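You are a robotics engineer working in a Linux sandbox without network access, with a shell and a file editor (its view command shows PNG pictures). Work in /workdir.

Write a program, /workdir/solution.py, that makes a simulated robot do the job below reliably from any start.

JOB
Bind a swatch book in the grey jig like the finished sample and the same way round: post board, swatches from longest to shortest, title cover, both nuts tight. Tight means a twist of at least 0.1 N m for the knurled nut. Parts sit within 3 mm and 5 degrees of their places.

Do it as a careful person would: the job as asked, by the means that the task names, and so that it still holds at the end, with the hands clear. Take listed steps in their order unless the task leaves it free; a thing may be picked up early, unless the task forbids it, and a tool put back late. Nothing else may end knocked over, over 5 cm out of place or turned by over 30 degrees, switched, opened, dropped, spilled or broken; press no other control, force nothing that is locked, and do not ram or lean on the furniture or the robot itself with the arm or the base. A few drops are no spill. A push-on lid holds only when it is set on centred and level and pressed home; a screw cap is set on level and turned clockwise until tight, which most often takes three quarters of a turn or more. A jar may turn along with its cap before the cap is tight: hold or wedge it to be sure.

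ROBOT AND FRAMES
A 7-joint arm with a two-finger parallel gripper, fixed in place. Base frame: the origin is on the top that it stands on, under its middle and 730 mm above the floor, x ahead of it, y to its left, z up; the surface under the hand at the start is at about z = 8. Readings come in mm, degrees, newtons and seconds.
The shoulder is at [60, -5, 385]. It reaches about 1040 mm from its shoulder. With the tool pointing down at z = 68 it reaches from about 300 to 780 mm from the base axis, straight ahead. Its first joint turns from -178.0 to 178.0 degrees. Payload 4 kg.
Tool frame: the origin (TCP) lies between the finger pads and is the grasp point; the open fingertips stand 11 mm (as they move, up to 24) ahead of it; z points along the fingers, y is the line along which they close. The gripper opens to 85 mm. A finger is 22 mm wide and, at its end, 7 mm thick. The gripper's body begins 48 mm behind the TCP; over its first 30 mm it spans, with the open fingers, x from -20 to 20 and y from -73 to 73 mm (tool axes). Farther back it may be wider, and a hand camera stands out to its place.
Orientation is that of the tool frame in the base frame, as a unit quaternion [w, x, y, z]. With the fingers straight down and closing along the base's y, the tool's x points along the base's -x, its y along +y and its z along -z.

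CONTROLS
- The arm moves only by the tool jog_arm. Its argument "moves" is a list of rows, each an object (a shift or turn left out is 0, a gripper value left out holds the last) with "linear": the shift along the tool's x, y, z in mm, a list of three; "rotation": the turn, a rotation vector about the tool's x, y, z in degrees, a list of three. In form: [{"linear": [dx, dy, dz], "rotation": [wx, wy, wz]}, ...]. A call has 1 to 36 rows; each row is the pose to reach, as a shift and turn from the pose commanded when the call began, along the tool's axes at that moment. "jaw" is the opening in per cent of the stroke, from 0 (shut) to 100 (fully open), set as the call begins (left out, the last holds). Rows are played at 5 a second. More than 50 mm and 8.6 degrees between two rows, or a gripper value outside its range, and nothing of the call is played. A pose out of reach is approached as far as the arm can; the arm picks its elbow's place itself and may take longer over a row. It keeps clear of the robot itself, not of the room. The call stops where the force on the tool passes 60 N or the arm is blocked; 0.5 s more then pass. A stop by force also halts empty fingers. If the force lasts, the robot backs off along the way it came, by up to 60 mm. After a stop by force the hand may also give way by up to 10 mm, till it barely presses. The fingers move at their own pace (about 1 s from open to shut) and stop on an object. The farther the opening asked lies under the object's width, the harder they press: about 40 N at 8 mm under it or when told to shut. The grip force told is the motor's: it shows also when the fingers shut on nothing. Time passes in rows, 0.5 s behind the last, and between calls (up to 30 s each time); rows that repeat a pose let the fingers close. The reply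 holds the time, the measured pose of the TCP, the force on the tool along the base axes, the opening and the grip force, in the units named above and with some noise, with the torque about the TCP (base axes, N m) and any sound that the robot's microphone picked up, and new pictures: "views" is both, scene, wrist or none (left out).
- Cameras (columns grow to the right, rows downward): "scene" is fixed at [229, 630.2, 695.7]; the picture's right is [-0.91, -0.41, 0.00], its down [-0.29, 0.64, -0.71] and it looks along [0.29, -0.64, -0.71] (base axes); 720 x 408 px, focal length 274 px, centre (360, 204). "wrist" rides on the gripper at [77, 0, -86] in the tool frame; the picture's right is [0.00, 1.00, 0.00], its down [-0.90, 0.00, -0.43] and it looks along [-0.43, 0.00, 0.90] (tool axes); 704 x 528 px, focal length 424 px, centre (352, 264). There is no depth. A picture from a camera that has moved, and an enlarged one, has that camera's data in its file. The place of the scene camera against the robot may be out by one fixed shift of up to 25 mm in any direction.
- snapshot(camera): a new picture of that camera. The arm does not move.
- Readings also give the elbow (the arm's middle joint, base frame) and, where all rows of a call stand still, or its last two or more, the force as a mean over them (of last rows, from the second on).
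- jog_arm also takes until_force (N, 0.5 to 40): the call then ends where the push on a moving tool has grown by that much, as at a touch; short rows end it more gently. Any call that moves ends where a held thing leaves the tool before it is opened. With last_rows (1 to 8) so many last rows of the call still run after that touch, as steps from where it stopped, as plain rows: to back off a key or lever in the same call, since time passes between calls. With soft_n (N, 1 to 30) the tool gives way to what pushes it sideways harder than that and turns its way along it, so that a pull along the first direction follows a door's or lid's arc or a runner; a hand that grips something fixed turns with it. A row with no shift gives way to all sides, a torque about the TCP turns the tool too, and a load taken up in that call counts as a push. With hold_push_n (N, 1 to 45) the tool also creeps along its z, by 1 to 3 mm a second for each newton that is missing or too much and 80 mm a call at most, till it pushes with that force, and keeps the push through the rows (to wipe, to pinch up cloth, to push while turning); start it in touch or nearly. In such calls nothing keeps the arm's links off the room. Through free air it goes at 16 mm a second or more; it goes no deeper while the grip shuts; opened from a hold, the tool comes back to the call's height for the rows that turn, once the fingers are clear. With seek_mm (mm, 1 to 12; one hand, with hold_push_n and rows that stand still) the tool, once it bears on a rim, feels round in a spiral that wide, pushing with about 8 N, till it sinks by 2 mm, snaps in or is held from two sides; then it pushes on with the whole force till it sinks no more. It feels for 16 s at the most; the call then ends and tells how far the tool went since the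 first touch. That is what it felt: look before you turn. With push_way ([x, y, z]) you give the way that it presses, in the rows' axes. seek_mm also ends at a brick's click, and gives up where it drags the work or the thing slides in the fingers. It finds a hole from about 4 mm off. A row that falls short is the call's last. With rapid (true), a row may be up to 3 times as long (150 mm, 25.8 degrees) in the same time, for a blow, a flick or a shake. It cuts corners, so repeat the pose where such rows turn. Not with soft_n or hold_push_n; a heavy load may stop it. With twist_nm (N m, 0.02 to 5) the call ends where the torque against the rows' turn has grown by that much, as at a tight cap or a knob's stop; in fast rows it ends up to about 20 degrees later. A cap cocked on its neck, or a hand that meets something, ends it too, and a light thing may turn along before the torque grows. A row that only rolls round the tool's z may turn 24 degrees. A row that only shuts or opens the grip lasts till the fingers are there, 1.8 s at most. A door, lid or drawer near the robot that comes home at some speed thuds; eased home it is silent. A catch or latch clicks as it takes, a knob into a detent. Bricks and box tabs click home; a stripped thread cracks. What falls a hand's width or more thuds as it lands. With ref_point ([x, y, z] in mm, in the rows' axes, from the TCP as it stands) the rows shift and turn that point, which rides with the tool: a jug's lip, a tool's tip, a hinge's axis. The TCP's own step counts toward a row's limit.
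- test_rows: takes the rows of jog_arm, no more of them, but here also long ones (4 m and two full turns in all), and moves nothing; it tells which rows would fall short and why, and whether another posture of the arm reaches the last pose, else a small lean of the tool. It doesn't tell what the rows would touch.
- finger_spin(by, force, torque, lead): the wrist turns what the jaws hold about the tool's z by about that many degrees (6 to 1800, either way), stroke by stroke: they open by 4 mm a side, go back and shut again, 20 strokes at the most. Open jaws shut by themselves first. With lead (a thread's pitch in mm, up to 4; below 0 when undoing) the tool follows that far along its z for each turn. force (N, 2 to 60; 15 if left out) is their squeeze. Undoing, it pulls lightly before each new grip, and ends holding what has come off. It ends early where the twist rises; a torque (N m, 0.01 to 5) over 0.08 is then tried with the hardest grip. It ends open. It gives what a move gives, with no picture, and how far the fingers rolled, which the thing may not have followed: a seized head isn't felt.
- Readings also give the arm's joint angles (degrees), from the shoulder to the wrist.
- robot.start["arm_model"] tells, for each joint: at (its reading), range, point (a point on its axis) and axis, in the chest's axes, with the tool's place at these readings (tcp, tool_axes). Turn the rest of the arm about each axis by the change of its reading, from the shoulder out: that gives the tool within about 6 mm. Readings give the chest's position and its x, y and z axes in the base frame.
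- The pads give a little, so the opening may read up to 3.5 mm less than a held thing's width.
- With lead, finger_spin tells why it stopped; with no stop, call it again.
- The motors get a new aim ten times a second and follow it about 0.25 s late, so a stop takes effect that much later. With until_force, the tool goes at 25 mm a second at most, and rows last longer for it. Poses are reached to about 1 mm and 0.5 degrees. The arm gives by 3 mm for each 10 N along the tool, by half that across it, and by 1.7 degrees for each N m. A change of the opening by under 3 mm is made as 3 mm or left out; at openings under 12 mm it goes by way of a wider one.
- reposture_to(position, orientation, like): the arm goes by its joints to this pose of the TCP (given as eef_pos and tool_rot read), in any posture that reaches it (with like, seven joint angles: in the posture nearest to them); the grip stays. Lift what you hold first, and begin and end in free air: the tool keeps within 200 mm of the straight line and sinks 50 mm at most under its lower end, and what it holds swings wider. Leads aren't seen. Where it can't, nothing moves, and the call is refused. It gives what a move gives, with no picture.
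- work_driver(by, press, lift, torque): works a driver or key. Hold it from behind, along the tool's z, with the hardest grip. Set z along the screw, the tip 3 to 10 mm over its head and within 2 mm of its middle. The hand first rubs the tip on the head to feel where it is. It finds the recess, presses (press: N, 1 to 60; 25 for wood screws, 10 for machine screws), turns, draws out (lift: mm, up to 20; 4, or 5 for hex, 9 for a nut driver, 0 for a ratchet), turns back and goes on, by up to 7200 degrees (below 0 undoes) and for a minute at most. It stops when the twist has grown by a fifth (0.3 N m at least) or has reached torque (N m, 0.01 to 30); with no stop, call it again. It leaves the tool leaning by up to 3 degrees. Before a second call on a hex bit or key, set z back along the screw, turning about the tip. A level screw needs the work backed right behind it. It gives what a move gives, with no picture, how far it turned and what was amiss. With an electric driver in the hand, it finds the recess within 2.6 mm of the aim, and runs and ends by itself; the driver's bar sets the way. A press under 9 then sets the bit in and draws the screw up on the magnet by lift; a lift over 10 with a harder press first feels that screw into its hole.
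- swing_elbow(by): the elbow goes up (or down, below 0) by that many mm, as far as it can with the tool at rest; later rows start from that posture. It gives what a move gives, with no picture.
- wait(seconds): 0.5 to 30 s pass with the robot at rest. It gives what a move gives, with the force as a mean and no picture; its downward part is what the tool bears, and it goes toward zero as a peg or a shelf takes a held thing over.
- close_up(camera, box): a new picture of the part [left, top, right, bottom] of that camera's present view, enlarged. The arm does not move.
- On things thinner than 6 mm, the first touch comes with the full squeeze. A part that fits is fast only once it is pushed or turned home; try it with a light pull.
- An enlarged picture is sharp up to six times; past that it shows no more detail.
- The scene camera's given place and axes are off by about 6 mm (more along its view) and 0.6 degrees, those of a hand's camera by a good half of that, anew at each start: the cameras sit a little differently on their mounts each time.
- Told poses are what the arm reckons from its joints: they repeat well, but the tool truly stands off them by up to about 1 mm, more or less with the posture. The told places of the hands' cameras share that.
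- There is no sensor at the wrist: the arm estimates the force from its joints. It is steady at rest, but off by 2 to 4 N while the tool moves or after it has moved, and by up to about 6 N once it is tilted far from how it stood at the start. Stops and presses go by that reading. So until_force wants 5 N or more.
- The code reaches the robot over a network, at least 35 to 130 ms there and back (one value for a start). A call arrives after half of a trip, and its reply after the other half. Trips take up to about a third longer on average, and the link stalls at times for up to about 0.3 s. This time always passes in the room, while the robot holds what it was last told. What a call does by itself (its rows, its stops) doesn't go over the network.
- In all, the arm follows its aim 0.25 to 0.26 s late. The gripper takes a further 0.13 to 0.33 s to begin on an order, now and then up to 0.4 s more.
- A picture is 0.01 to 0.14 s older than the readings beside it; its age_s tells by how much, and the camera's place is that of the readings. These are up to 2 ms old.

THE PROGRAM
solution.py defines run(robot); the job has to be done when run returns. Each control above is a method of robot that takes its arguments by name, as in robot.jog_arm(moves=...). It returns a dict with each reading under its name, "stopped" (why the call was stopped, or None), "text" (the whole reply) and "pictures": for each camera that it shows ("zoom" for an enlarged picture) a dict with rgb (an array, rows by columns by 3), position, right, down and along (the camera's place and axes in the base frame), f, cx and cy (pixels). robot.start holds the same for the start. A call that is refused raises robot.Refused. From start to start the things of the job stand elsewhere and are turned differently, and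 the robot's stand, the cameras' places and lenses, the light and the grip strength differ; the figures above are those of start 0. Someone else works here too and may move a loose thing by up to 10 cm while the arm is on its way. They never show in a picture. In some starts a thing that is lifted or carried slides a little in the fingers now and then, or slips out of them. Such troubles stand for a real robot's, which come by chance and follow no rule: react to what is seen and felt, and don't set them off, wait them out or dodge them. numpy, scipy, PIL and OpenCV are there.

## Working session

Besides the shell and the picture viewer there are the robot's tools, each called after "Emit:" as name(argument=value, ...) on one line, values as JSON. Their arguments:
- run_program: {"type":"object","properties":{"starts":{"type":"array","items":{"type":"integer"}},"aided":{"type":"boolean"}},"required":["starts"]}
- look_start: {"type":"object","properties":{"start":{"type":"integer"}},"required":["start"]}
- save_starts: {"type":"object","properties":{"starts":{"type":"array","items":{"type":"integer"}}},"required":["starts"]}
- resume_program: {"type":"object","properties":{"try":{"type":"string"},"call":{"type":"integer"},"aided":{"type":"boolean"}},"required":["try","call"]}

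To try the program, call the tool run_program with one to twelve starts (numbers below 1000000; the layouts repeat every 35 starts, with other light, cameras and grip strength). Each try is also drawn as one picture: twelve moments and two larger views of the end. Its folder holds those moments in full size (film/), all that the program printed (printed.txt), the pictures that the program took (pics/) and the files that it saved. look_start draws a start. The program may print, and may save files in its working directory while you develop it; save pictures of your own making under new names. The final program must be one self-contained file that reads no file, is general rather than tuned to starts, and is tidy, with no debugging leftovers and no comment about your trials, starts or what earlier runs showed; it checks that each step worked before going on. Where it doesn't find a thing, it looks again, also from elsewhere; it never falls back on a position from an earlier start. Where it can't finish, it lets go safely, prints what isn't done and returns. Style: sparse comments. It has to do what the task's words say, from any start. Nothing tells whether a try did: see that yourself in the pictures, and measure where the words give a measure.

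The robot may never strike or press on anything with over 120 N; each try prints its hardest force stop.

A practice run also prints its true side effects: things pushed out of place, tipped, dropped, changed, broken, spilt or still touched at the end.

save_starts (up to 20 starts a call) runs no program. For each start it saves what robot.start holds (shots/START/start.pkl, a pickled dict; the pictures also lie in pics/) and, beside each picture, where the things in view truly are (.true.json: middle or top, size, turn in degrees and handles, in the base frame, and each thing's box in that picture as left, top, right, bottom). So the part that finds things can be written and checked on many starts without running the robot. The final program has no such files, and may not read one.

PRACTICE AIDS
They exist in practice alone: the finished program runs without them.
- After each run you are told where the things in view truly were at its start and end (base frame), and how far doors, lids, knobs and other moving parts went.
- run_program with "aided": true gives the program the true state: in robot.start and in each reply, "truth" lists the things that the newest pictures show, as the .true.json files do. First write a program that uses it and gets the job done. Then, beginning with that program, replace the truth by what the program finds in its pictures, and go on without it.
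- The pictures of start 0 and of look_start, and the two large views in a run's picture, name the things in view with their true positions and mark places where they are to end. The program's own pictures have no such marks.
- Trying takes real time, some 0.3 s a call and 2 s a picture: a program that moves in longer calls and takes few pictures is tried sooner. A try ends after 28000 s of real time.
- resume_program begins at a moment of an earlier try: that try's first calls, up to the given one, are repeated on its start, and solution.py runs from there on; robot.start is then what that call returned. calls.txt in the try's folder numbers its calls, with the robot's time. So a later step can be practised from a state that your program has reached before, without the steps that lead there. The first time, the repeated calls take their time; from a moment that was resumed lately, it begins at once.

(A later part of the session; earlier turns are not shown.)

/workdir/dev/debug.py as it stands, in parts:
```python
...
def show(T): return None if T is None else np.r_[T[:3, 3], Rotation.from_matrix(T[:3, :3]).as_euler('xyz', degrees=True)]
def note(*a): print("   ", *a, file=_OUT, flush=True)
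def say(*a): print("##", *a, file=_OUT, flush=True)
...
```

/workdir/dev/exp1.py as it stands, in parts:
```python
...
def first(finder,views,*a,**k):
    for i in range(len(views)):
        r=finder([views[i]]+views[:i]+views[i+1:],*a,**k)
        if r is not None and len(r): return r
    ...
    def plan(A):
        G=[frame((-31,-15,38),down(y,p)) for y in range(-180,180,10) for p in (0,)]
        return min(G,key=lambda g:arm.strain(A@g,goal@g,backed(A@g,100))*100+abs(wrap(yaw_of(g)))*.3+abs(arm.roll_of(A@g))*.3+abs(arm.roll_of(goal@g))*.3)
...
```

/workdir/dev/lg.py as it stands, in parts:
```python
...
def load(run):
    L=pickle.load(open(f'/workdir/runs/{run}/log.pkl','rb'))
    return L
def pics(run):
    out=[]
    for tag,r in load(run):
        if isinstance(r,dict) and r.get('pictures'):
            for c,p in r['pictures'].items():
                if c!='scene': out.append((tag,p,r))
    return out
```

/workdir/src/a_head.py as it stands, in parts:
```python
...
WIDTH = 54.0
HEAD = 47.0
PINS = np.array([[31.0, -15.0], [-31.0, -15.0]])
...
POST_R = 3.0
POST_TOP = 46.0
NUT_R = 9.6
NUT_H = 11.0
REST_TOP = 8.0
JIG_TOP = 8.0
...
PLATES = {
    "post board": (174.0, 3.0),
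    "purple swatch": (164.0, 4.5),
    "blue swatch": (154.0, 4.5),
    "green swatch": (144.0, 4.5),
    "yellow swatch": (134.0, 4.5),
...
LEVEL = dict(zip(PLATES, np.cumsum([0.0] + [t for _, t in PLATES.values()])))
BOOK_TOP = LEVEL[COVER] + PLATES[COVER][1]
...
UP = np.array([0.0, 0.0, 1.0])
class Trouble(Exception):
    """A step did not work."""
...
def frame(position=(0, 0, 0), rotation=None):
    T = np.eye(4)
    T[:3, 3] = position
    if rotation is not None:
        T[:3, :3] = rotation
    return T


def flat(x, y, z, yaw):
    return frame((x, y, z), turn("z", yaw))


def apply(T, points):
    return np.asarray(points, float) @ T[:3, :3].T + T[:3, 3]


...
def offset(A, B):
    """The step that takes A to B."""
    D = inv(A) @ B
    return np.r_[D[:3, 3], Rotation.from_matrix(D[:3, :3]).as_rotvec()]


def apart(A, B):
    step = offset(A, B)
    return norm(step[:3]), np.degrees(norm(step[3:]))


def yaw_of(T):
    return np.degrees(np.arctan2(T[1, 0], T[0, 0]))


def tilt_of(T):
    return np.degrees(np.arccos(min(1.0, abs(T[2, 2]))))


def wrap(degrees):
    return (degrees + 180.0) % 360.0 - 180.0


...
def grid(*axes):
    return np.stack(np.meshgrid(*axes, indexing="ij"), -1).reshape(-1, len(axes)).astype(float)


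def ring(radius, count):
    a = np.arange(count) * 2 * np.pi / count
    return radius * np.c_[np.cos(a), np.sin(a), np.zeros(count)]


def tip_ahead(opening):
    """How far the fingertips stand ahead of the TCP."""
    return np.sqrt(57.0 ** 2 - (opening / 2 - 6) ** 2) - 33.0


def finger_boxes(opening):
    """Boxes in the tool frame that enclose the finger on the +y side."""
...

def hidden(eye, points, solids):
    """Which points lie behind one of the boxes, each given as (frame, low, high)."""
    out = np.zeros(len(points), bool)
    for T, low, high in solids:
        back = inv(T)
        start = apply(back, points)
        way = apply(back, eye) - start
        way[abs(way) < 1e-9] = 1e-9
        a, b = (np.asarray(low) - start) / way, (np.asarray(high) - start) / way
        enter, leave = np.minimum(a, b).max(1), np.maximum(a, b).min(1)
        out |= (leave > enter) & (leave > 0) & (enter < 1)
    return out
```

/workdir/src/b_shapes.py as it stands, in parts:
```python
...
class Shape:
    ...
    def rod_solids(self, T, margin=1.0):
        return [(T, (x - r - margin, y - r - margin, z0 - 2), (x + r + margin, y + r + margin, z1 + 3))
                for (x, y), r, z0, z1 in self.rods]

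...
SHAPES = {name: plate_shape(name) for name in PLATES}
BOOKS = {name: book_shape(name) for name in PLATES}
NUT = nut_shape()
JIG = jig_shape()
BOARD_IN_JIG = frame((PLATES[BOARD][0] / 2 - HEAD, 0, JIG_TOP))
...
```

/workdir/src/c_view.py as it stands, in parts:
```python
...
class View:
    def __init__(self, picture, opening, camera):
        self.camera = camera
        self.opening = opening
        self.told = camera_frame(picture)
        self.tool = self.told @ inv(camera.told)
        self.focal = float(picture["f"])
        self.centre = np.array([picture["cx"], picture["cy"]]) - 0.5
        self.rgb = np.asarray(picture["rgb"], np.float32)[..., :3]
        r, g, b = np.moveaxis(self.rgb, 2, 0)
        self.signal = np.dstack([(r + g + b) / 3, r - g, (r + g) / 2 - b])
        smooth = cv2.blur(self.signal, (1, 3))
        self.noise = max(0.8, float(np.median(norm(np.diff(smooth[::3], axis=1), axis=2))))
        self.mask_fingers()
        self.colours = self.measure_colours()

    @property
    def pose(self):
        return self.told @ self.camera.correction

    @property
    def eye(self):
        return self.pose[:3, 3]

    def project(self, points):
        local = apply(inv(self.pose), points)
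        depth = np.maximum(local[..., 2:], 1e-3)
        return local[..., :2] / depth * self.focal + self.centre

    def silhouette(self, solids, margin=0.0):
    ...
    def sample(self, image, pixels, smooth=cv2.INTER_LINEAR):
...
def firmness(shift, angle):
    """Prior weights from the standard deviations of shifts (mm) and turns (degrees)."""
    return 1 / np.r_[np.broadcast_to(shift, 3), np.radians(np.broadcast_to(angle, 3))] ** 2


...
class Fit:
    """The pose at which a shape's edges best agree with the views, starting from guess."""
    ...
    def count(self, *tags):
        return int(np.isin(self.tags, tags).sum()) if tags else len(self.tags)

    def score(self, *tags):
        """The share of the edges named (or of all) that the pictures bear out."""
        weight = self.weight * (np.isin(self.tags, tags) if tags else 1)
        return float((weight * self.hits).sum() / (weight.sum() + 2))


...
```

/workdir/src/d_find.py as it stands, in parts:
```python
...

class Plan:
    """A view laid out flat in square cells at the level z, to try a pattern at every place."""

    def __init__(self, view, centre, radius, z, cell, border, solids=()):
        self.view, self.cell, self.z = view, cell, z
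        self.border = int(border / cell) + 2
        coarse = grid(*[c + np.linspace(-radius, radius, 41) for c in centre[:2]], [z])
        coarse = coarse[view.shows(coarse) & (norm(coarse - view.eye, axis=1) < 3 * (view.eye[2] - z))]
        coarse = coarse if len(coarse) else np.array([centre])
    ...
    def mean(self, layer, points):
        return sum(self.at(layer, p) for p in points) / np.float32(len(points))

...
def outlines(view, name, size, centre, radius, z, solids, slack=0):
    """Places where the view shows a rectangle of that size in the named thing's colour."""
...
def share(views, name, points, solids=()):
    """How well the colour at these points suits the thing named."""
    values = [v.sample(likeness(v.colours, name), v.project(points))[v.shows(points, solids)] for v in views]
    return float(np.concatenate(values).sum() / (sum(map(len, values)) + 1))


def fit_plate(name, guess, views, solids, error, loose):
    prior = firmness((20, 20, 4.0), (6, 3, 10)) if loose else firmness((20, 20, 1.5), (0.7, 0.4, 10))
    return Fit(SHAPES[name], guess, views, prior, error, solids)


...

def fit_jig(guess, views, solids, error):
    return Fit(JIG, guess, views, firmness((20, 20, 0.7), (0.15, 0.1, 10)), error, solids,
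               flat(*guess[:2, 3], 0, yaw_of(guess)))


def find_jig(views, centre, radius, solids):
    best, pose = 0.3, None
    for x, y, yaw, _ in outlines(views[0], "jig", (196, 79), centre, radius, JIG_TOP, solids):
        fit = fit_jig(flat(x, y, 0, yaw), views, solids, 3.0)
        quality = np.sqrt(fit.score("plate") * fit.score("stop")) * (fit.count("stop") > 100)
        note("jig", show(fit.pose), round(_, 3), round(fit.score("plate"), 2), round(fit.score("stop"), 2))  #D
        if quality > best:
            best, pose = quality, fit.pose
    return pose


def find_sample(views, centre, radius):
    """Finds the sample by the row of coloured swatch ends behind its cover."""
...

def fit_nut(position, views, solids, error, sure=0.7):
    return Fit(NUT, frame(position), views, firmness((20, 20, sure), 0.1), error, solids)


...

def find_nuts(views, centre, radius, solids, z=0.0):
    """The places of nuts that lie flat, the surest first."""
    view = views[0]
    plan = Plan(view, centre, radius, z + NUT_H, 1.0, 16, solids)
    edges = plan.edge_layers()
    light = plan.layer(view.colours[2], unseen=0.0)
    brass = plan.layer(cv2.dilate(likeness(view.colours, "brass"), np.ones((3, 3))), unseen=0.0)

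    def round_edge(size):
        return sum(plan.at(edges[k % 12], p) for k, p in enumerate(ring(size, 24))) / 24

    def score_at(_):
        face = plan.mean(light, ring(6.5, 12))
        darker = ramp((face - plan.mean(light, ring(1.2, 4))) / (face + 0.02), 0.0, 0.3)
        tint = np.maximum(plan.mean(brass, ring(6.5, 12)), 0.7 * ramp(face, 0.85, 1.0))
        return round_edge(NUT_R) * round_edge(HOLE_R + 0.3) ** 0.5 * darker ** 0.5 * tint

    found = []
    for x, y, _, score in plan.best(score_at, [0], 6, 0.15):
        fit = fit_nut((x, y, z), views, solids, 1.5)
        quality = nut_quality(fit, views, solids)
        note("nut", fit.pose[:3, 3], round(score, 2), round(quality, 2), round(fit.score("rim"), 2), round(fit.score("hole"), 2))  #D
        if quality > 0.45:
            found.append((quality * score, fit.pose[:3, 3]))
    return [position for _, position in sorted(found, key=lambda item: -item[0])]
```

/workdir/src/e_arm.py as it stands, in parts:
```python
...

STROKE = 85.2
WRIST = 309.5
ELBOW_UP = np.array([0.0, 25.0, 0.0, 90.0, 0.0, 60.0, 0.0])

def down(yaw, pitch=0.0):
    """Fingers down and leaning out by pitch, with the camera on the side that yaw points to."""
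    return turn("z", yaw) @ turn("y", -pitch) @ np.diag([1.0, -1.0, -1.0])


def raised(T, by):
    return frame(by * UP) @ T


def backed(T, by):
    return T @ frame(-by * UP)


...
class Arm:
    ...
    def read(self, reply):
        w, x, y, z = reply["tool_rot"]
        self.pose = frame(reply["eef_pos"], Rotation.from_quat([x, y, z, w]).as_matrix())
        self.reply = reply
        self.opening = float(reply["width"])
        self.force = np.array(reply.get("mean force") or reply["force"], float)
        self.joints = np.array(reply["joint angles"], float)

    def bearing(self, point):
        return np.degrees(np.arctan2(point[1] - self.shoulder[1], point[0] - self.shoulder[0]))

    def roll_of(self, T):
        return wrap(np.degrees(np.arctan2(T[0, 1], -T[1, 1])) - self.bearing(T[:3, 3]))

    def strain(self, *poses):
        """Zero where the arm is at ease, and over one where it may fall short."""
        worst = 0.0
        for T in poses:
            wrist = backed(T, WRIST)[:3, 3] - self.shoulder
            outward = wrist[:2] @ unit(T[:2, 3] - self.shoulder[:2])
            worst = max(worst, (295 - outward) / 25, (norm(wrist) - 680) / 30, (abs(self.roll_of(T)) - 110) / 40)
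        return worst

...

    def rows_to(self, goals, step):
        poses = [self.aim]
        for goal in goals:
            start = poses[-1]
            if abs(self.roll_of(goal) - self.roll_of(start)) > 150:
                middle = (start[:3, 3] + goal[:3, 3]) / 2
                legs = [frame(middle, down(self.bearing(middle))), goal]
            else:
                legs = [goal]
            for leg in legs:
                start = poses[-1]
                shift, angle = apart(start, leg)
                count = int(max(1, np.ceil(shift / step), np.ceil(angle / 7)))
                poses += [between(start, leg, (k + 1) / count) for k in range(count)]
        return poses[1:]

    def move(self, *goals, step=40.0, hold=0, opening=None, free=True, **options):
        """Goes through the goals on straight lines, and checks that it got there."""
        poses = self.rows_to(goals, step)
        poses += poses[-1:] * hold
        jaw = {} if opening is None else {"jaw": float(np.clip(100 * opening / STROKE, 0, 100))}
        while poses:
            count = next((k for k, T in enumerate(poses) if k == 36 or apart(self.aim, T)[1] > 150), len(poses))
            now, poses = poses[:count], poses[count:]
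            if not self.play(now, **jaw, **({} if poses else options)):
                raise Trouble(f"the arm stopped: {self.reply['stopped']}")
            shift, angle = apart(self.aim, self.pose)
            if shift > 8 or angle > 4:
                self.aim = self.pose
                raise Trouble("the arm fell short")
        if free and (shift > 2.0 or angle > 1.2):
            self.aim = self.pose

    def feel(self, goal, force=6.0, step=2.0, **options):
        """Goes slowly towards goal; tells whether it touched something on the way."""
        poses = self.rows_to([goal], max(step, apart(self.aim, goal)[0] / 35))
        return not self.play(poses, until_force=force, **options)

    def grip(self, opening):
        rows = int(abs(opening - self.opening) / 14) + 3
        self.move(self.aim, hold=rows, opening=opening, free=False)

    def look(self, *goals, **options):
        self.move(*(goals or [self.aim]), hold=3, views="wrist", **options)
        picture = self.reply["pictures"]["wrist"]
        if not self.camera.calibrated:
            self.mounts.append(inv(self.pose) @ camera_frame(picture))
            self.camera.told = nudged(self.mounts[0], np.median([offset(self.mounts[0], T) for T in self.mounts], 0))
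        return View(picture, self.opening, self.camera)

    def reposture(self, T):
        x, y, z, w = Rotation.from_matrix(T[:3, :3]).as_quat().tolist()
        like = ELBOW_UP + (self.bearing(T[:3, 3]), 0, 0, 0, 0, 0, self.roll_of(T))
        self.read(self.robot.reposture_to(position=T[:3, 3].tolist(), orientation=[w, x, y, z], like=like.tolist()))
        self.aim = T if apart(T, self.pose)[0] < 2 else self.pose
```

View /tmp/m.png

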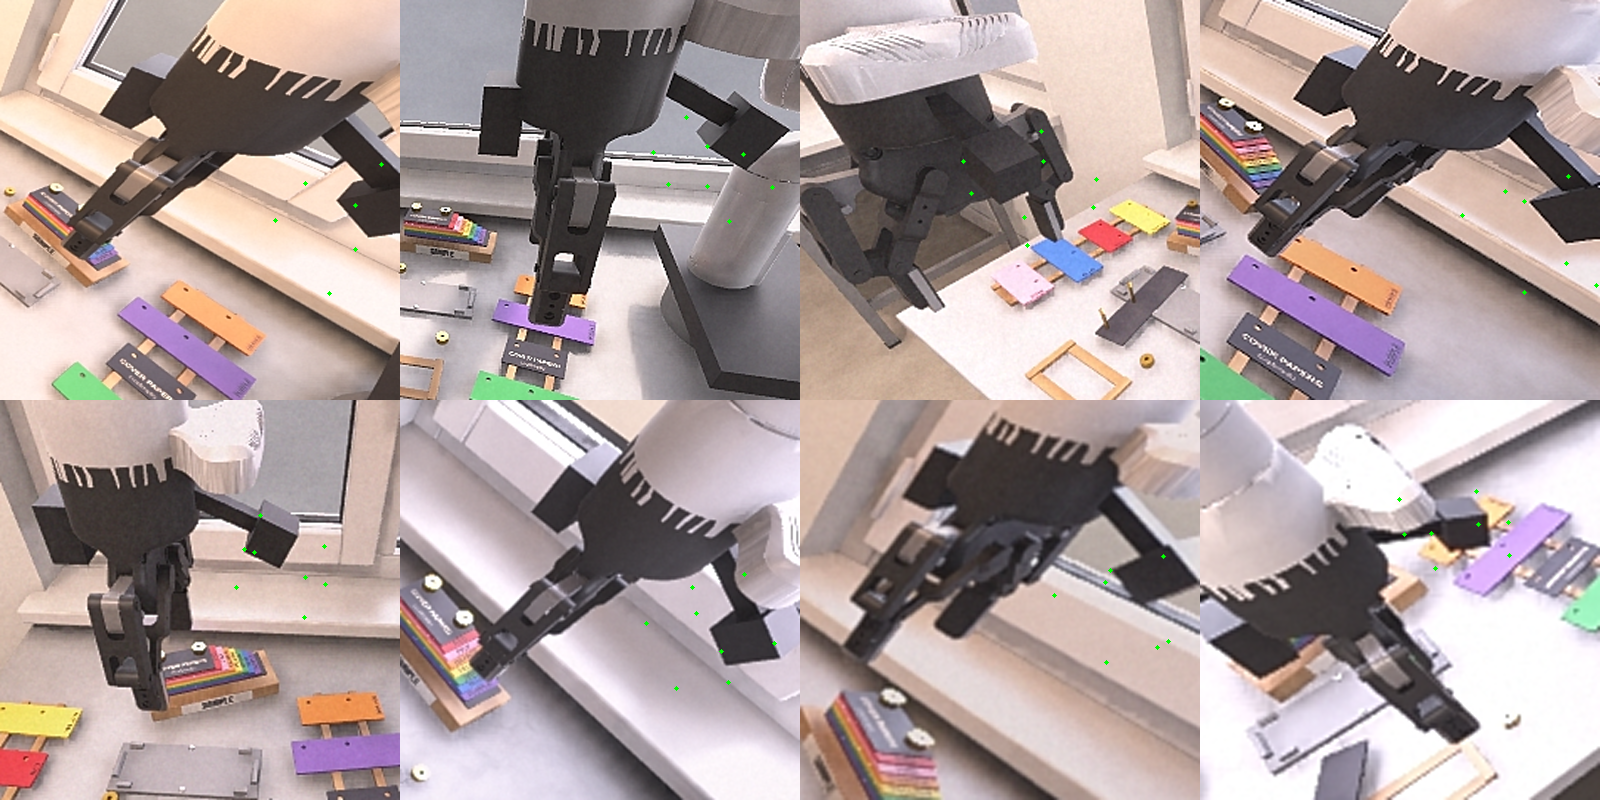

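```bash
cd /workdir; python3 - <<'E'
p='/workdir/src/c_view.py'; s=open(p).read()
s=s.replace('''        self.tool = self.told @ inv(camera.told)
''','')
s=s.replace('''    @property
    def eye(self):''','''    @property
    def tool(self):
        return self.told @ inv(self.camera.told)

    @property
    def eye(self):''')
open(p,'w').write(s)

p='/workdir/src/a_head.py'; s=open(p).read()
s=s.replace('''def hidden(eye''','''def hand_points(opening):
    """Points on the lower side of the fingers, the gripper's body and the camera."""
    boxes = [(low, high, 4.0) for low, high in finger_boxes(opening)[:2]]
    boxes += [(low, high, 8.0) for low, high in finger_boxes(opening)[2:4]]
    boxes += [((-20, 0, -78), (20, opening / 2 + 30, -48), 8.0), ((-62, 0, -130), (45, 45, -80), 14.0),
              ((60, 0, -125), (105, 20, -82), 14.0)]
    points = np.vstack([grid(*[np.linspace(a, b, int((b - a) / step) + 2) for a, b in zip(low[:2], high[:2])],
                             np.linspace(high[2] - 3 * step, high[2], 3)) for low, high, step in boxes])
    return np.vstack([points, points * (1, -1, 1)])


def clearance(points, solids):
    """The least distance from the points to the boxes, each given as (frame, low, high)."""
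    least = 1e3
    for T, low, high in solids:
        local = apply(inv(T), points)
        gap = np.maximum(np.asarray(low) - local, local - high)
        least = min(least, (norm(np.maximum(gap, 0), axis=1) + np.minimum(gap.max(1), 0)).min())
    return least


def hidden(eye''')
s=s.replace('''"""Which points lie behind one of the boxes, each given as (frame, low, high)."""''','''"""Which points lie behind one of the boxes."""''')
s=s.replace("NUT_R = 9.6","NUT_R = 9.68")
open(p,'w').write(s)

p='/workdir/src/e_arm.py'; s=open(p).read()
s=s.replace("(295 - outward) / 25, (norm(wrist) - 680) / 30","(275 - outward) / 22, (norm(wrist) - 685) / 32")
s=s.replace('''    def grip(self, opening):''','''    def holds(self):
        return self.reply["gripper_force"] > 4 and self.opening > 2.5

    def rise(self, height):
        if self.aim[2, 3] < height - 1:
            self.move(raised(self.aim, height - self.aim[2, 3]), step=30)

    def spin(self, by, torque):
        """Turns the nut between the fingers; returns how far they rolled."""
        self.read(self.robot.finger_spin(by=by, force=15, torque=torque, lead=np.sign(by) * PITCH))
        self.aim = self.pose
        return abs(self.reply.get("fingers rolled", 0.0))

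    def grip(self, opening):''')
s=s.replace("STROKE = 85.2\n","STROKE = 85.2\nPITCH = 1.0\n")
open(p,'w').write(s)

p='/workdir/src/d_find.py'; s=open(p).read()
a=s.index('def fit_plate('); b=s.index('def fit_jig')
s=s[:a]+'''# How far a fitted pose may stray, as firmness of its shifts and turns.
LYING = firmness((20, 20, 1.5), (0.5, 0.3, 10))
ASKEW = firmness((20, 20, 6.0), (8, 5, 10))
GRIPPED = firmness((3, 0.3, 0.8), (0.2, 1.0, 0.3))
SLID = firmness((20, 2, 6), (4, 15, 4))


class PlateFit(Fit):
    def __init__(self, name, guess, views, prior, error, solids=()):
        super().__init__(SHAPES[name], guess, views, prior, error, solids)
        length, thickness = PLATES[name]
        self.quality = 0.0
        if min(self.count("left", "right"), self.count("head", "tail"), self.count("hole", "post")) >= 10:
            sides = [self.score(tag) if self.count(tag) > 8 else 0.45 for tag in ("head", "tail", "left", "right")]
            face = grid(np.linspace(HEAD - length + 5, HEAD - 5, 12), [-24, -21, -9, 24], [thickness])
            colour = share(views, name, apply(self.pose, face), solids)
            self.quality = np.prod(np.array(sides) + 0.05) ** 0.25 * np.sqrt((self.score("hole", "post") + 0.05) * colour)
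        if self.quality > 0.3: note("plate", name, show(self.pose), round(self.quality, 2), [round(self.score(t), 2) for t in ("head", "tail", "left", "right", "hole", "post")], round(colour, 2))  #D


def refit_plate(name, guess, view, firm, loose, solids=()):
    """Fits a plate near guess, and lets it stray farther only where that fits clearly better."""
    best = PlateFit(name, guess, [view], firm, 1.5, solids)
    for error in (2.0, 5.0, 9.0):
        if best.quality < 0.8:
            fit = PlateFit(name, guess, [view], loose, error, solids)
            best = fit if fit.quality > best.quality + 0.06 else best
    return best


def find_plate(name, views, centre, radius, solids, askew=False, z=REST_TOP):
    """The best fit of a plate, sought in the first view and fitted to all, or None."""
    length, thickness = PLATES[name]
    middle = frame((length / 2 - HEAD, 0, 0))
    about = inv(middle) @ flat(0, 0, 0, 180) @ middle
    rivals = [other for other in SWATCHES if abs(PLATES[other][0] - length) == 10]
    prior = ASKEW if askew else LYING
    best = None
    for x, y, yaw, _ in outlines(views[0], name, (length, WIDTH), centre, radius, z + thickness, solids, 2 * askew):
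        T = Fit(SHAPES[name], flat(x, y, z, yaw) @ middle, views, prior, 5.0 if askew else 2.5, solids).pose
        for guess in (T, T @ about):
            fit = PlateFit(name, guess, views, prior, 2.0, solids)
            if fit.quality > (best.quality if best else FAIR) and all(
                    PlateFit(other, fit.pose, views, prior, 2.0, solids).quality < fit.quality for other in rivals):
                best = fit
        if best and best.quality > GOOD:
            break
    return best


'''+s[b:]
s=s.replace('''class Plan:''','''FAIR = 0.45
GOOD = 0.7


class Plan:''')
s=s.replace('''            best, pose = quality, fit.pose
    return pose


def find_sample''','''            best, pose = quality, fit.pose
    return pose


def find_sample''')
s=s.replace("best, pose = 0.3, None\n    for x, y, yaw, _ in outlines(views[0], \"jig\"","best, pose = 0.55, None\n    for x, y, yaw, _ in outlines(views[0], \"jig\"")
a=s.index('def fit_nut('); b=s.index('def find_nuts')
s=s[:a]+'''class NutFit(Fit):
    def __init__(self, guess, views, prior, error, solids=()):
        super().__init__(NUT, guess, views, prior, error, solids)
        self.quality = 0.0
        if self.count("hole") >= 12 and self.count("rim") >= 16:
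            brass = share(views, "brass", apply(self.pose, ring(6.5, 16) + NUT_H * UP), solids)
            self.quality = np.sqrt(self.score("rim") * self.score("hole")) * (0.85 + 0.15 * brass)
        note("nut", show(self.pose), round(self.quality, 2), round(self.score("rim"), 2), round(self.score("hole"), 2))  #D


def refit_nut(guess, view, firm, loose, solids=()):
    best = NutFit(guess, [view], firm, 1.5, solids)
    for error in (1.5, 3.0, 5.0):
        if best.quality < 0.85:
            fit = NutFit(guess, [view], loose, error, solids)
            best = fit if fit.quality > best.quality + 0.06 else best
    return best


'''+s[b:]
a=s.index('    found = []\n    for x, y, _, score in plan.best(score_at, [0]')
s=s[:a]+'''    fits = [NutFit(frame((x, y, z)), views, firmness((20, 20, 0.7), 0.1), 1.5, solids)
            for x, y, _, _ in plan.best(score_at, [0], 6, 0.2)]
    return [fit.pose for fit in fits if fit.quality > 0.55]


'''
s=s.replace('"""The places of nuts that lie flat, the surest first."""','"""The poses of nuts that lie flat at the level z, the surest first."""')
open(p,'w').write(s)
E
cat > src/f_job.py <<'E'
# ---------------------------------------------------------------- the job

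HOVER = 125.0
CARRY = 84.0
TRAVEL = 135.0
TRIES = 7
NUT_OPENING = 30.0
THREAD_START = POST_TOP - 3.0
TWIST = 0.25
WORKSPACE = np.array([520.0, 40.0, 0.0])


def first_found(finder, views):
    """Tries each of the views as the one to search in."""
    for k in range(len(views)):
        found = finder(views[k:] + views[:k])
        if found is not None:
            return found
    return None


def levelled(T, z):
    return flat(*T[:2, 3], z, yaw_of(T))


class Job:
    def __init__(self, robot):
        self.robot = robot
        self.arm = Arm(robot)
        self.centre = WORKSPACE
        self.sample = self.jig = self.book = None
        self.plates = {}
        self.nuts = []
        self.bound = []
        self.tight = []
        self.way_back = None

    # ------------------------------------------------------------ what stands where

    def sample_solids(self):
        return [] if self.sample is None else sample_solids(self.sample)

    def book_solids(self):
        if not self.bound:
            return []
        shape = BOOKS[self.bound[-1]]
        solids = shape.solids(self.book) + shape.rod_solids(self.book)
        return solids + [s for k in self.tight for s in NUT.rod_solids(self.book @ frame((*PINS[k], BOOK_TOP)), 0)]

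    def plate_solids(self, but=None):
        return [s for name, T in self.plates.items() if name != but
                for s in SHAPES[name].solids(T) + SHAPES[name].rod_solids(T)]

    def obstacles(self, near, plate=None, nut=None):
        solids = self.sample_solids() + JIG.solids(self.jig) + self.book_solids() + self.plate_solids(plate)
        solids += [s for T in self.nuts if T is not nut for s in NUT.rod_solids(T, 0)]
        return [s for s in solids if clearance(near[None], [s]) < 170]

    def lookouts(self):
        x, y, _ = self.centre
        spots = [((x - 30, y, 440), 0, 25), ((x + 150, y, 300), 0, 25), ((x, y, 260), 80, 0),
                 ((x - 60, y, 230), 0, 0), ((x, y, 260), -80, 0)]
        return [frame(position, down(yaw, pitch)) for position, yaw, pitch in spots]

    def more_lookouts(self):
        x, y, _ = self.centre
        spots = [((x + 150, y + 110, 240), 20), ((x + 150, y - 110, 240), 20), ((x, y - 110, 240), 10),
                 ((x - 110, y - 110, 240), 0), ((x - 110, y + 130, 240), 0), ((x, y + 130, 240), 10)]
        poses = [frame(position, down(0, pitch)) for position, pitch in spots]
        return [T for T in poses if self.arm.strain(T) < 1]

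    def views_around(self, last):
        """Pictures from over the place last known, then from all over the table."""
        self.arm.rise(TRAVEL)
        poses = self.lookouts()[:2] + self.more_lookouts()
        if last is not None:
            near = [frame((*(last[:2, 3] + (dx, 0)), z), down(0, 15)) for dx, z in ((-20, 230), (-70, 230), (60, 230), (130, 230))]
            poses = [T for T in near if self.arm.strain(T) < 0.8][:2] + poses
        for T in poses:
            yield self.arm.look(T, opening=STROKE)

    def find_work_area(self):
        arm = self.arm
        x, y, _ = WORKSPACE
        arm.rise(250)
        arm.move(frame((x - 40, y, 330), arm.aim[:3, :3]), opening=STROKE)
        arm.reposture(frame((x - 40, y, 330), down(0)))
        places = []
        for side in (0, -150, 150):
            view = arm.look(frame((x - 50, y + side, 460), down(0, 25)))
            self.sample = find_sample([view], WORKSPACE, 560)
            fits = [find_plate(name, [view], WORKSPACE, 560, self.sample_solids()) for name in SWATCHES]
            places += [fit.pose[:3, 3] for fit in fits if fit]
            if len(places) >= 4 and np.ptp(places, axis=0)[0] > 250:
                self.centre = (np.min(places, 0) + np.max(places, 0)) / 2 * (1, 1, 0)
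                return view
        raise Trouble("the swatches are not to be seen")

    def calibrate(self, views):
        solids, sightings = self.sample_solids(), []
        for name in SWATCHES:
            best = None
            for view in views:
                fit = find_plate(name, [view], self.centre, 420, solids)
                best = fit if fit and (best is None or fit.quality > best.quality) else best
                if best and best.quality > GOOD:
                    break
            fits = [(v, find_plate(name, [v], best.pose[:3, 3], 70, solids)) for v in views if best]
            sightings += [(name, v, fit.pose) for v, fit in fits if fit and apart(fit.pose, best.pose)[0] < 25]
        self.arm.camera.correction = np.eye(4)
        agreement = calibrate(self.arm.camera, sightings, solids) if len(sightings) >= 10 else 0
        say("cal", show(self.arm.camera.correction), agreement, len(sightings))  #D
        if agreement < 0.6:
            raise Trouble("the pictures do not agree with each other")
        self.arm.camera.calibrated = True

    def survey(self):
        views = [self.find_work_area()]
        views = [self.arm.look(T) for T in self.lookouts()] + views
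        self.sample = first_found(lambda vs: find_sample(vs, self.centre, 480), views)
        self.calibrate(views)
        for extra in [None, *self.more_lookouts()]:
            views = views if extra is None else [self.arm.look(extra)] + views[:5]
            self.take_stock(views)
            if self.sample is not None and self.jig is not None:
                break
        else:
            raise Trouble("the jig or the sample is not to be seen")
        if self.jig[:3, 0] @ self.sample[:3, 0] < 0:
            self.jig = self.jig @ flat(0, 0, 0, 180)
        self.book = self.jig @ BOARD_IN_JIG
        say("jig", show(self.jig), "sample", show(self.sample), "nuts", [show(T)[:3] for T in self.nuts])  #D
        for name, T in self.plates.items(): say(name, show(T))  #D

    def take_stock(self, views):
        self.sample = first_found(lambda vs: find_sample(vs, self.centre, 480), views)
        for name in PLATES:
            fit = first_found(lambda vs: find_plate(name, vs, self.centre, 450, self.sample_solids(), name == BOARD), views)
            if fit:
                self.plates[name] = fit.pose
        solids = self.sample_solids() + self.plate_solids()
        self.jig = first_found(lambda vs: find_jig(vs, self.centre, 220, solids), views)
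        for view in views:
            self.note_nuts(find_nuts([view], self.centre, 520, solids))

    def note_nuts(self, found):
        self.nuts = found + [T for T in self.nuts if all(apart(T, other)[0] > 15 for other in found)]

    # ------------------------------------------------------------ flat parts

    def sight_plate(self, name, view, centre, radius):
        best = None
        for askew, z in ((False, REST_TOP), (False, 0.0), (True, REST_TOP), (True, 22.0), (True, 38.0), (True, 54.0)):
            fit = find_plate(name, [view], centre, radius, self.sample_solids(), askew, z)
            if fit and (best is None or fit.quality > best.quality + 0.04):
                best = fit
            if best and best.quality > GOOD and (askew or name != BOARD):
                break
        return best

    def locate_plate(self, name):
        last = self.plates.pop(name, None)
        for view in self.views_around(last):
            fit = self.sight_plate(name, view, view.eye * (1, 1, 0), 1.1 * view.eye[2])
            if fit:
                self.plates[name] = fit.pose
                return
        raise Trouble(f"the {name} is not to be seen")

    def plate_grips(self, name):
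        """Tool poses in the plate's frame, each with its drawback."""
        if name == BOARD:
            return [(frame((*PINS[1], 38), down(yaw, pitch)), 0.2 * abs(pitch))
                    for yaw in range(-180, 180, 15) for pitch in (0, -12, 12)]
        length = PLATES[name][0]
        tip = frame(-tip_ahead(WIDTH) * UP)
        return [(frame((HEAD - length / 2 + shift, 0, 5 * abs(np.sin(np.radians(pitch))) - 1), down(0, pitch)) @ tip,
                 0.1 * abs(pitch) + 0.05 * abs(shift) + 3 * (abs(shift) > 7))
                for shift in (0, 6, -6, 20, -20, 34, -34) for pitch in range(-40, 41, 4)]

    def choose_grip(self, name, failed):
        arm, pose = self.arm, self.plates[name]
        goal = raised(self.book, LEVEL[name])
        solids = self.obstacles(pose[:3, 3], plate=name)
        hand = hand_points(30 if name == BOARD else 66)
        options = []
        for grip, cost in self.plate_grips(name):
            take, put = pose @ grip, goal @ grip
            strain = arm.strain(take, backed(take, HOVER), put, raised(put, 60))
            cost += 8 * strain + 100 * (strain > 1) + 0.01 * (abs(arm.roll_of(take)) + abs(arm.roll_of(put)))
            cost += sum(15 for T in failed if apart(T, take)[0] < 10 and apart(T, take)[1] < 25)
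            options.append((cost, grip))
        best = (np.inf, None)
        for cost, grip in sorted(options, key=lambda option: option[0]):
            if cost >= best[0]:
                break
            cost += 4 * np.clip(2 - clearance(apply(pose @ grip, hand), solids), 0, 8)
            best = (cost, grip) if cost < best[0] else best
        say("grip", name, show(best[1]), round(best[0], 1))  #D
        return best[1]

    def pick_plate(self, name, failed):
        """Takes a swatch by its long edges, or the board by its inner post; returns the grip."""
        arm, (length, thickness) = self.arm, PLATES[name]
        opening, width = (30.0, 2 * POST_R) if name == BOARD else (66.0, WIDTH)
        arm.rise(TRAVEL)
        for _ in range(3):
            expected, grip = self.plates[name], self.choose_grip(name, failed)
            view = arm.look(backed(expected @ grip, HOVER), opening=max(opening, 66))
            fit = refit_plate(name, expected, view, ASKEW if name == BOARD else LYING, ASKEW, self.sample_solids())
            if fit.quality < GOOD:
                other = self.sight_plate(name, view, apply(expected, (HEAD - length / 2, 0, 0)), 130)
                fit = other if other and other.quality > fit.quality else fit
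            if fit.quality < FAIR:
                self.locate_plate(name)
                continue
            self.plates[name] = fit.pose
            shift, angle = apart(fit.pose, expected)
            say("hover", name, show(fit.pose), round(fit.quality, 2))  #D
            if shift < 6 and angle < 5:
                break
        else:
            raise Trouble(f"the {name} is not where it was seen")
        view = arm.look(backed(fit.pose @ grip, 45 if name == BOARD else 24), opening=opening)
        fit = refit_plate(name, fit.pose, view, ASKEW if name == BOARD else LYING, ASKEW)
        say("close", name, show(fit.pose), round(fit.quality, 2))  #D
        if fit.quality < 0.35:
            raise Trouble(f"the {name} has moved")
        pose = self.plates[name] = fit.pose if tilt_of(fit.pose) > 1 else levelled(fit.pose, fit.pose[2, 3])
        # The fingertips move ahead as they shut, so the open ones feel that much deeper.
        reach = tip_ahead(width) - tip_ahead(opening)
        take = pose @ grip
        arm.move(backed(take, 38 if name == BOARD else 14))
        if arm.feel(backed(take, -reach), step=3.0):
            take = backed(arm.aim, reach + 0.2)
            if (inv(pose) @ take)[2, 3] - grip[2, 3] > (10 if name == BOARD else thickness - 1.2):
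                failed.append(pose @ grip)
                raise Trouble(f"something is in the way beside the {name}")
        arm.move(take, free=False)
        arm.grip(max(0.0, width - 5.5))
        if not arm.holds() or abs(arm.opening - width + 0.8) > 2.5:
            failed.append(pose @ grip)
            raise Trouble(f"the fingers missed the {name}")
        self.way_back = take
        arm.move(raised(take, 8), raised(take, max(CARRY - pose[2, 3], 30)), step=15)
        return inv(pose) @ take

    def held_plate(self, name, grip, view):
        """The grip as it is now."""
        firm = firmness(1.0, (1, 1, 2)) if name == BOARD else GRIPPED
        loose = firmness(5, 12) if name == BOARD else SLID
        fit = refit_plate(name, view.tool @ inv(grip), view, firm, loose)
        say("held", name, show(inv(fit.pose) @ view.tool), round(fit.quality, 2))  #D
        if not self.arm.holds() or fit.quality < 0.35:
            raise Trouble(f"the {name} is not properly in the fingers")
        return inv(fit.pose) @ view.tool

    def sight_posts(self, view, solids):
        """The book's frame, such that its posts' tips are where this view has them."""
        fit = Fit(BOOKS[self.bound[-1]], self.book, [view], firmness((3, 3, 1.5), (0.3, 0.2, 2)), 1.5, solids)
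        say("posts", show(inv(self.book) @ fit.pose), round(fit.score(), 2), round(fit.score("post"), 2), fit.count("post"))  #D
        if fit.score() < 0.4:
            raise Trouble("the book is not as it was left")
        tips = frame((*PINS.mean(0), POST_TOP))
        return levelled(fit.pose @ tips, JIG_TOP + POST_TOP) @ inv(tips)

    def lay_board(self, grip):
        arm = self.arm
        grip = self.held_plate(BOARD, grip, arm.look(raised(self.book, CARRY - JIG_TOP) @ grip, step=25))
        view = arm.look(raised(self.book, 18) @ grip, step=25)
        grip = self.held_plate(BOARD, grip, view)
        fit = fit_jig(self.jig, [view], SHAPES[BOARD].solids(view.tool @ inv(grip)), 1.5)
        say("jig", show(fit.pose), fit.score())  #D
        if fit.score() > 0.5 and apart(fit.pose, self.jig)[0] < 3:
            self.book = levelled(fit.pose, 0) @ BOARD_IN_JIG
        arm.move(raised(self.book, 10) @ grip, hold=1)
        arm.feel(raised(self.book, -1.5) @ grip, step=1.5)
        self.let_go(30)

    def thread(self, name, grip):
        arm = self.arm
        view = arm.look(self.book @ frame((-30, 45, CARRY - JIG_TOP)) @ grip, step=25)
        grip = self.held_plate(name, grip, view)
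        book = self.sight_posts(view, SHAPES[name].solids(view.tool @ inv(grip)))
        arm.move(raised(book, POST_TOP + 18) @ grip, step=20)
        for dx, dy in ((0, 0), (0, 0), (1, 0), (-1, 0), (0, 1), (0, -1)):
            aim = book @ frame((dx, dy, 0))
            grip = self.held_plate(name, grip, arm.look(raised(aim, POST_TOP + 5) @ grip, step=15))
            arm.move(raised(aim, POST_TOP + 3) @ grip, hold=1)
            arm.feel(raised(aim, POST_TOP - 6) @ grip, step=1.5)
            view = arm.look(free=False)
            grip = self.held_plate(name, grip, view)
            heights = apply(inv(book) @ view.tool @ inv(grip), np.c_[PINS, (0, 0)])[:, 2]
            say("holes at", heights)  #D
            if heights.max() < POST_TOP - 3.2:
                break
            arm.move(raised(arm.aim, 10))
        else:
            raise Trouble(f"the {name} does not go onto the posts")
        self.way_back = None
        self.plates[name] = raised(book, LEVEL[name])
        for force in (6.0, 12.0):
            left = (arm.pose @ inv(grip))[2, 3] - JIG_TOP - LEVEL[name]
            if left > 4 or force == 6:
                arm.feel(raised(arm.aim, -left - 0.5), force, step=2.5)
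        say("left", (arm.pose @ inv(grip))[2, 3] - JIG_TOP - LEVEL[name])  #D
        self.let_go(66)

    def let_go(self, opening):
        self.way_back = None
        self.arm.grip(opening)
        self.arm.move(raised(self.arm.aim, 15), step=8)

    def press(self, point, level):
        """Pushes on the book with shut fingers; tells how far above level they stay."""
        arm = self.arm
        arm.rise(110)
        T = self.book @ frame((*point, level + tip_ahead(0)), down(0))
        arm.move(frame((*T[:2, 3], arm.aim[2, 3]), T[:3, :3]), opening=0, hold=5)
        arm.move(raised(T, POST_TOP + 8 - level))
        arm.feel(raised(T, -2), 12.0)
        left = arm.pose[2, 3] - T[2, 3]
        say("pressed", left)  #D
        arm.rise(110)
        return left

    def seated(self, name):
        """Looks whether the plate lies in its place, and presses it home if it hangs."""
        goal = raised(self.book, LEVEL[name])
        length, thickness = PLATES[name]
        for again in (False, True, True):
            self.arm.rise(100)
            view = self.arm.look(goal @ frame((HEAD - length / 2, 0, 100), down(0, 8)), opening=STROKE)
            fit = refit_plate(name, goal, view, firmness(1.0, 0.5), ASKEW)
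            step = offset(goal, fit.pose)
            say("seated", name, show(inv(goal) @ fit.pose), round(fit.quality, 2))  #D
            if fit.quality > FAIR and norm(step[:2]) < 2 and step[2] < 1.6 and tilt_of(fit.pose) < 1.8:
                if name == BOARD:
                    self.book = levelled(fit.pose, JIG_TOP)
                return True
            if fit.quality < GOOD:
                fit = self.sight_plate(name, view, goal[:3, 3], 100) or fit
            if fit.quality > FAIR:
                self.plates[name] = fit.pose
                if not self.in_book(name):
                    return False
            elif again:
                self.plates.pop(name, None)
                return False
            self.press((-57, 0) if name == BOARD else (0, -13), LEVEL[name] + thickness)
        return False

    def in_book(self, name):
        pins = apply(inv(self.book) @ self.plates[name], np.c_[PINS, (0, 0)])
        return norm(pins[:, :2] - PINS, axis=1).max() < 3.5 and pins[:, 2].max() < (8 if name == BOARD else POST_TOP)

    def bind(self, name, failed):
        if name not in self.plates:
            self.locate_plate(name)
        if not self.in_book(name) or (name == BOARD and failed):
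            grip = self.pick_plate(name, failed)
            if name == BOARD:
                self.lay_board(grip)
            else:
                self.thread(name, grip)
        if not self.seated(name):
            failed.append(np.eye(4))
            raise Trouble(f"the {name} does not lie in its place")
        self.plates.pop(name, None)
        self.bound.append(name)

    # ------------------------------------------------------------ nuts

    def sight_nuts(self, view, centre, radius):
        for z in (0.0, REST_TOP):
            found = find_nuts([view], centre, radius, self.sample_solids() + self.book_solids(), z)
            if found:
                self.note_nuts(found)
                return found
        return []

    def locate_nut(self, last):
        for view in self.views_around(last):
            if self.sight_nuts(view, view.eye * (1, 1, 0), 1.1 * view.eye[2]):
                return
        raise Trouble("no loose nut is to be seen")

    def choose_nut_grip(self, nut, view, failed):
        arm, place = self.arm, nut[:3, 3]
        solids = self.obstacles(place, nut=nut)
        hand = hand_points(NUT_OPENING)
        tips = grid(np.linspace(-12, 12, 7), [-24, -20, -16, -13, 13, 16, 20, 24], [tip_ahead(NUT_OPENING) - 4])
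        best = (np.inf, None)
        for pitch in sorted(range(-36, 37, 4), key=abs):
            for roll in range(-90, 91, 10):
                tip = place + UP * (2.5 + 10 * abs(np.sin(np.radians(pitch))))
                take = backed(frame(tip, down(arm.bearing(place) + roll, pitch)), tip_ahead(2 * NUT_R))
                strain = arm.strain(take, backed(take, 60), backed(take, HOVER - 15))
                cost = 6 * strain + 100 * (strain > 1) + 8 * (pitch != 0) + 0.1 * abs(pitch) + 0.01 * abs(roll)
                cost += sum(15 for T in failed if apart(T, take)[0] < 10 and apart(T, take)[1] < 25)
                if cost < best[0]:
                    cost += 3 * np.clip(5 - clearance(apply(take, hand), solids), 0, 12)
                    cost += 0 if view is None else 30 * share([view], "wood", apply(take, tips), NUT.rod_solids(nut))
                    best = (cost, take) if cost < best[0] else best
        say("nut grip", show(best[1]), round(best[0], 1))  #D
        return best[1]

    def pick_nut(self, failed):
        """Takes a loose nut; returns the grip."""
        arm = self.arm
        for _ in range(4):
            if not self.nuts:
                self.locate_nut(None)
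            expected = self.nuts[0]
            arm.rise(TRAVEL)
            view = arm.look(backed(self.choose_nut_grip(expected, None, failed), HOVER - 15), opening=66)
            self.nuts.pop(0)
            fit = refit_nut(expected, view, firmness((5, 5, 0.5), 0.1), firmness(6, 15))
            if fit.quality > 0.55:
                self.note_nuts([fit.pose])
                break
            if not self.sight_nuts(view, expected[:3, 3], 130):
                self.locate_nut(expected)
        else:
            raise Trouble("the nut is not where it was seen")
        return self.take_nut(self.choose_nut_grip(self.nuts[0], view, failed), failed)

    def take_nut(self, take, failed):
        arm, nut = self.arm, self.nuts[0]
        arm.move(raised(take, arm.aim[2, 3] - take[2, 3]), opening=NUT_OPENING + 6)
        fit = refit_nut(nut, arm.look(backed(take, 26)), firmness((5, 5, 0.3), 0.1), firmness(6, 15))
        say("close nut", show(fit.pose), round(fit.quality, 2))  #D
        if fit.quality < FAIR:
            raise Trouble("the nut has moved")
        take = frame((fit.pose - nut)[:3, 3] * (1, 1, 0)) @ take
        nut = self.nuts[0] = fit.pose
        arm.move(backed(take, 16), opening=NUT_OPENING, hold=2)
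        if arm.feel(take, step=2.5):
            if arm.aim[2, 3] - take[2, 3] > 3:
                failed.append(take)
                raise Trouble("something is in the way beside the nut")
            arm.move(raised(arm.aim, 1))
        arm.grip(2 * NUT_R - 5.5)
        if not arm.holds() or abs(arm.opening - 19) > 2.5:
            failed.append(take)
            raise Trouble("the fingers missed the nut")
        self.nuts.pop(0)
        take = self.way_back = arm.aim
        arm.move(raised(take, 8), raised(take, max(CARRY - nut[2, 3], 30)), step=15)
        return inv(flat(*take[:2, 3] * 0 + nut[:2, 3], nut[2, 3], np.degrees(np.arctan2(take[0, 1], -take[1, 1])))) @ take

    def held_nut(self, grip, view):
        fit = refit_nut(view.tool @ inv(grip), view, firmness((2, 0.3, 0.6), (0.1, 0.7, 0.1)), firmness((8, 0.5, 6), (1, 20, 0.1)))
        say("held nut", show(inv(fit.pose) @ view.tool), round(fit.quality, 2))  #D
        if not self.arm.holds() or fit.quality < 0.35:
            raise Trouble("the nut is not properly in the fingers")
        return inv(fit.pose) @ view.tool

    def upright(self, grip):
        """Whether the nut is held square and high enough to be screwed on."""
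        lowest = apply(grip, (0, 0, tip_ahead(2 * NUT_R)))
        return tilt_of(grip) < 4 and abs(lowest[0]) < 2.5 and 0.8 < lowest[2] < 7

    def regrip_nut(self, grip, failed):
        """Sets the nut down on the cover and takes it again from straight above."""
        arm = self.arm
        spot = self.book @ frame((0, 13, BOOK_TOP))
        grip = self.held_nut(grip, arm.look(raised(spot, CARRY - spot[2, 3]) @ grip, step=25))
        arm.move(raised(spot, 14) @ grip, step=15)
        arm.feel(raised(spot, -1.5) @ grip)
        self.nuts.insert(0, spot)
        self.let_go(NUT_OPENING + 4)
        arm.rise(110)
        return self.take_nut(spot @ frame((0, 0, 2.5 + tip_ahead(2 * NUT_R)), down(0)), failed)

    def set_nut(self, k, grip):
        arm = self.arm
        post = self.book @ frame((*PINS[k], 0))
        view = arm.look(raised(post, POST_TOP + 24) @ grip, step=25)
        grip = self.held_nut(grip, view)
        if not self.upright(grip):
            return False
        post = self.sight_posts(view, NUT.rod_solids(view.tool @ inv(grip)) + self.book_solids()[11:]) @ frame((*PINS[k], 0))
        for dx, dy in ((0, 0), (0, 0), (1, 0), (-1, 0), (0, 1), (0, -1)):
            aim = post @ frame((dx, dy, 0))
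            grip = self.held_nut(grip, arm.look(raised(aim, POST_TOP + 4) @ grip, step=15))
            if not self.upright(grip):
                return False
            arm.move(raised(aim, POST_TOP + 2) @ grip, hold=1)
            touched = arm.feel(raised(aim, THREAD_START - 3) @ grip, step=1.2)
            view = arm.look(free=False)
            grip = self.held_nut(grip, view)
            height = (inv(post) @ view.tool @ inv(grip))[2, 3]
            say("nut at", height, touched)  #D
            if touched and height < POST_TOP - 1.2 and self.upright(grip):
                self.way_back = None
                return True
        raise Trouble("the nut does not go onto the post")

    def nut_height(self, k):
        """How far the nut on this post stands above the cover, or None if there is none."""
        seat = self.book @ frame((*PINS[k], BOOK_TOP))
        self.arm.rise(105)
        view = self.arm.look(seat @ frame((0, 0, 70), down(0, -5)), opening=60)
        book = self.sight_posts(view, [(self.book @ frame((*pin, BOOK_TOP)), (-11, -11, 0), (11, 11, 18)) for pin in PINS])
        seat = book @ frame((*PINS[k], BOOK_TOP))
        fit = max((NutFit(raised(seat, z), [view], firmness((0.4, 0.4, 3), 0.5), 1.0) for z in (0, 2, 4, 6, 8)),
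                  key=lambda fit: fit.score("rim"))
        say("nut height", show(inv(seat) @ fit.pose), round(fit.score("rim"), 2))  #D
        return (inv(seat) @ fit.pose)[2, 3] if fit.score("rim") > FAIR else None

    def reach_for_nut(self, k, height):
        T = self.book @ frame((*PINS[k], BOOK_TOP + max(height, 0) + 2.5 + tip_ahead(2 * NUT_R)), down(0))
        self.arm.rise(105)
        self.arm.move(raised(T, 30), opening=NUT_OPENING + 4, hold=2)
        self.arm.move(raised(T, 14))
        if self.arm.feel(T) and self.arm.aim[2, 3] > T[2, 3] + 3:
            raise Trouble("something is in the way beside the post")

    def run_down(self):
        for _ in range(5):
            self.arm.spin(1800, TWIST)
            if self.arm.reply["stopped"]:
                return

    def snug(self):
        """Twists with the hardest grip until the pads slide over the knurling."""
        arm = self.arm
        arm.grip(0)
        if not arm.holds():
            raise Trouble("the fingers missed the nut")
        way = -1 if arm.joints[6] > 100 else 0
        arm.move(arm.aim @ flat(0, 0, 0, 50), free=False, swing=3)
        self.let_go(NUT_OPENING + 4)

    def screw_on(self, k, failed):
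        height = self.nut_height(k) if failed else None
        if height is None:
            grip = self.pick_nut(failed)
            for _ in range(3):
                if self.upright(grip) and self.set_nut(k, grip):
                    break
                grip = self.regrip_nut(grip, failed)
            else:
                raise Trouble("the nut does not sit square in the fingers")
        else:
            self.reach_for_nut(k, height)
        failed.append(np.eye(4))
        self.run_down()
        self.snug()
        height = self.nut_height(k)
        if height is None or height > 1.5:
            raise Trouble("the nut is not down on the cover")
        self.tight.append(k)

    # ------------------------------------------------------------ the whole

    def recover(self):
        """Puts down what the hand holds, and brings the hand up."""
        arm = self.arm
        arm.aim = arm.pose
        if arm.holds() and self.way_back is not None:
            arm.rise(self.way_back[2, 3] + 70)
            arm.move(raised(self.way_back, arm.aim[2, 3] - self.way_back[2, 3]), raised(self.way_back, 30), step=25)
            arm.feel(self.way_back)
        self.let_go(min(STROKE, arm.opening + 12))
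        arm.rise(TRAVEL)

    def attempt(self, step, *arguments):
        failed = []
        for _ in range(TRIES):
            try:
                return step(*arguments, failed)
            except (Trouble, self.robot.Refused) as trouble:
                reason = trouble
                say("TROUBLE", arguments, trouble)  #D
            for _ in range(3):
                try:
                    self.recover()
                    break
                except (Trouble, self.robot.Refused):
                    continue
        raise Trouble(reason)

    def work(self):
        self.attempt(lambda failed: self.survey())
        for name in PLATES:
            self.attempt(self.bind, name)
        for k in (0, 1):
            self.attempt(self.screw_on, k)
        self.arm.move(raised(self.arm.aim, 100))


def run(robot):
    job = Job(robot)
    try:
        job.work()
        print("The swatch book is bound and both nuts are tight.")
    except (Trouble, robot.Refused) as trouble:
        left = [name for name in PLATES if name not in job.bound] + ["nut"] * (2 - len(job.tight))
        print(f"Stopped because {trouble}. Not done: {', '.join(left)}.")
E
python3 - <<'E'
p='/workdir/src/e_arm.py'; s=open(p).read()
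s=s.replace("def rows_to(self, goals, step):","def rows_to(self, goals, step, swing=7.0):").replace("np.ceil(angle / 7)","np.ceil(angle / swing)")
s=s.replace("def move(self, *goals, step=40.0, hold=0,","def move(self, *goals, step=40.0, swing=7.0, hold=0,").replace("poses = self.rows_to(goals, step)\n","poses = self.rows_to(goals, step, swing)\n")
open(p,'w').write(s)
p='/workdir/src/f_job.py'; s=open(p).read()
s=s.replace("        way = -1 if arm.joints[6] > 100 else 0\n","")
s=s.replace("inv(flat(*take[:2, 3] * 0 + nut[:2, 3], nut[2, 3], np.degrees(np.arctan2(take[0, 1], -take[1, 1])))) @ take","inv(flat(*nut[:3, 3], heading(take))) @ take")
open(p,'w').write(s)
p='/workdir/src/e_arm.py'; s=open(p).read()
s=s.replace("wrap(np.degrees(np.arctan2(T[0, 1], -T[1, 1])) - self.bearing(T[:3, 3]))","wrap(heading(T) - self.bearing(T[:3, 3]))")
s=s.replace('''def raised(T, by):''','''def heading(T):
    """The yaw of a tool pose, as down() takes it."""
    return np.degrees(np.arctan2(T[0, 1], -T[1, 1]))


def raised(T, by):''')
open(p,'w').write(s)
E
python3 - <<'E'
import pickle
P=pickle.load(open('/workdir/runs/009_start10/pics.pkl','rb')); print(len(P), P[0][1].keys())
E
grep -n "spin" /workdir/runs/009_start10/calls.txt | head -3; ls /workdir/runs/009_start10/pics | head -5; du -sh /workdir/runs/009_start10; df -h /workdir | tail -1
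```

```text
87 dict_keys(['stopped', 'text', 't', 'eef_pos', 'tool_rot', 'force', 'mean force', 'ft_torque', 'width', 'gripper_force', 'joint angles', 'elbow', "joints allow a turn about the tool's z of", 'chest position', 'chest axes', 'truth', 'pictures'])
144:144 375.1 s finger_spin
146:146 448.2 s finger_spin
148:148 489.9 s finger_spin
000_scene.json
000_scene.png
000_wrist.json
000_wrist.png
004_wrist.json
76M	/workdir/runs/009_start10
/dev/vda        252G  1.9G   80G   3% /
```

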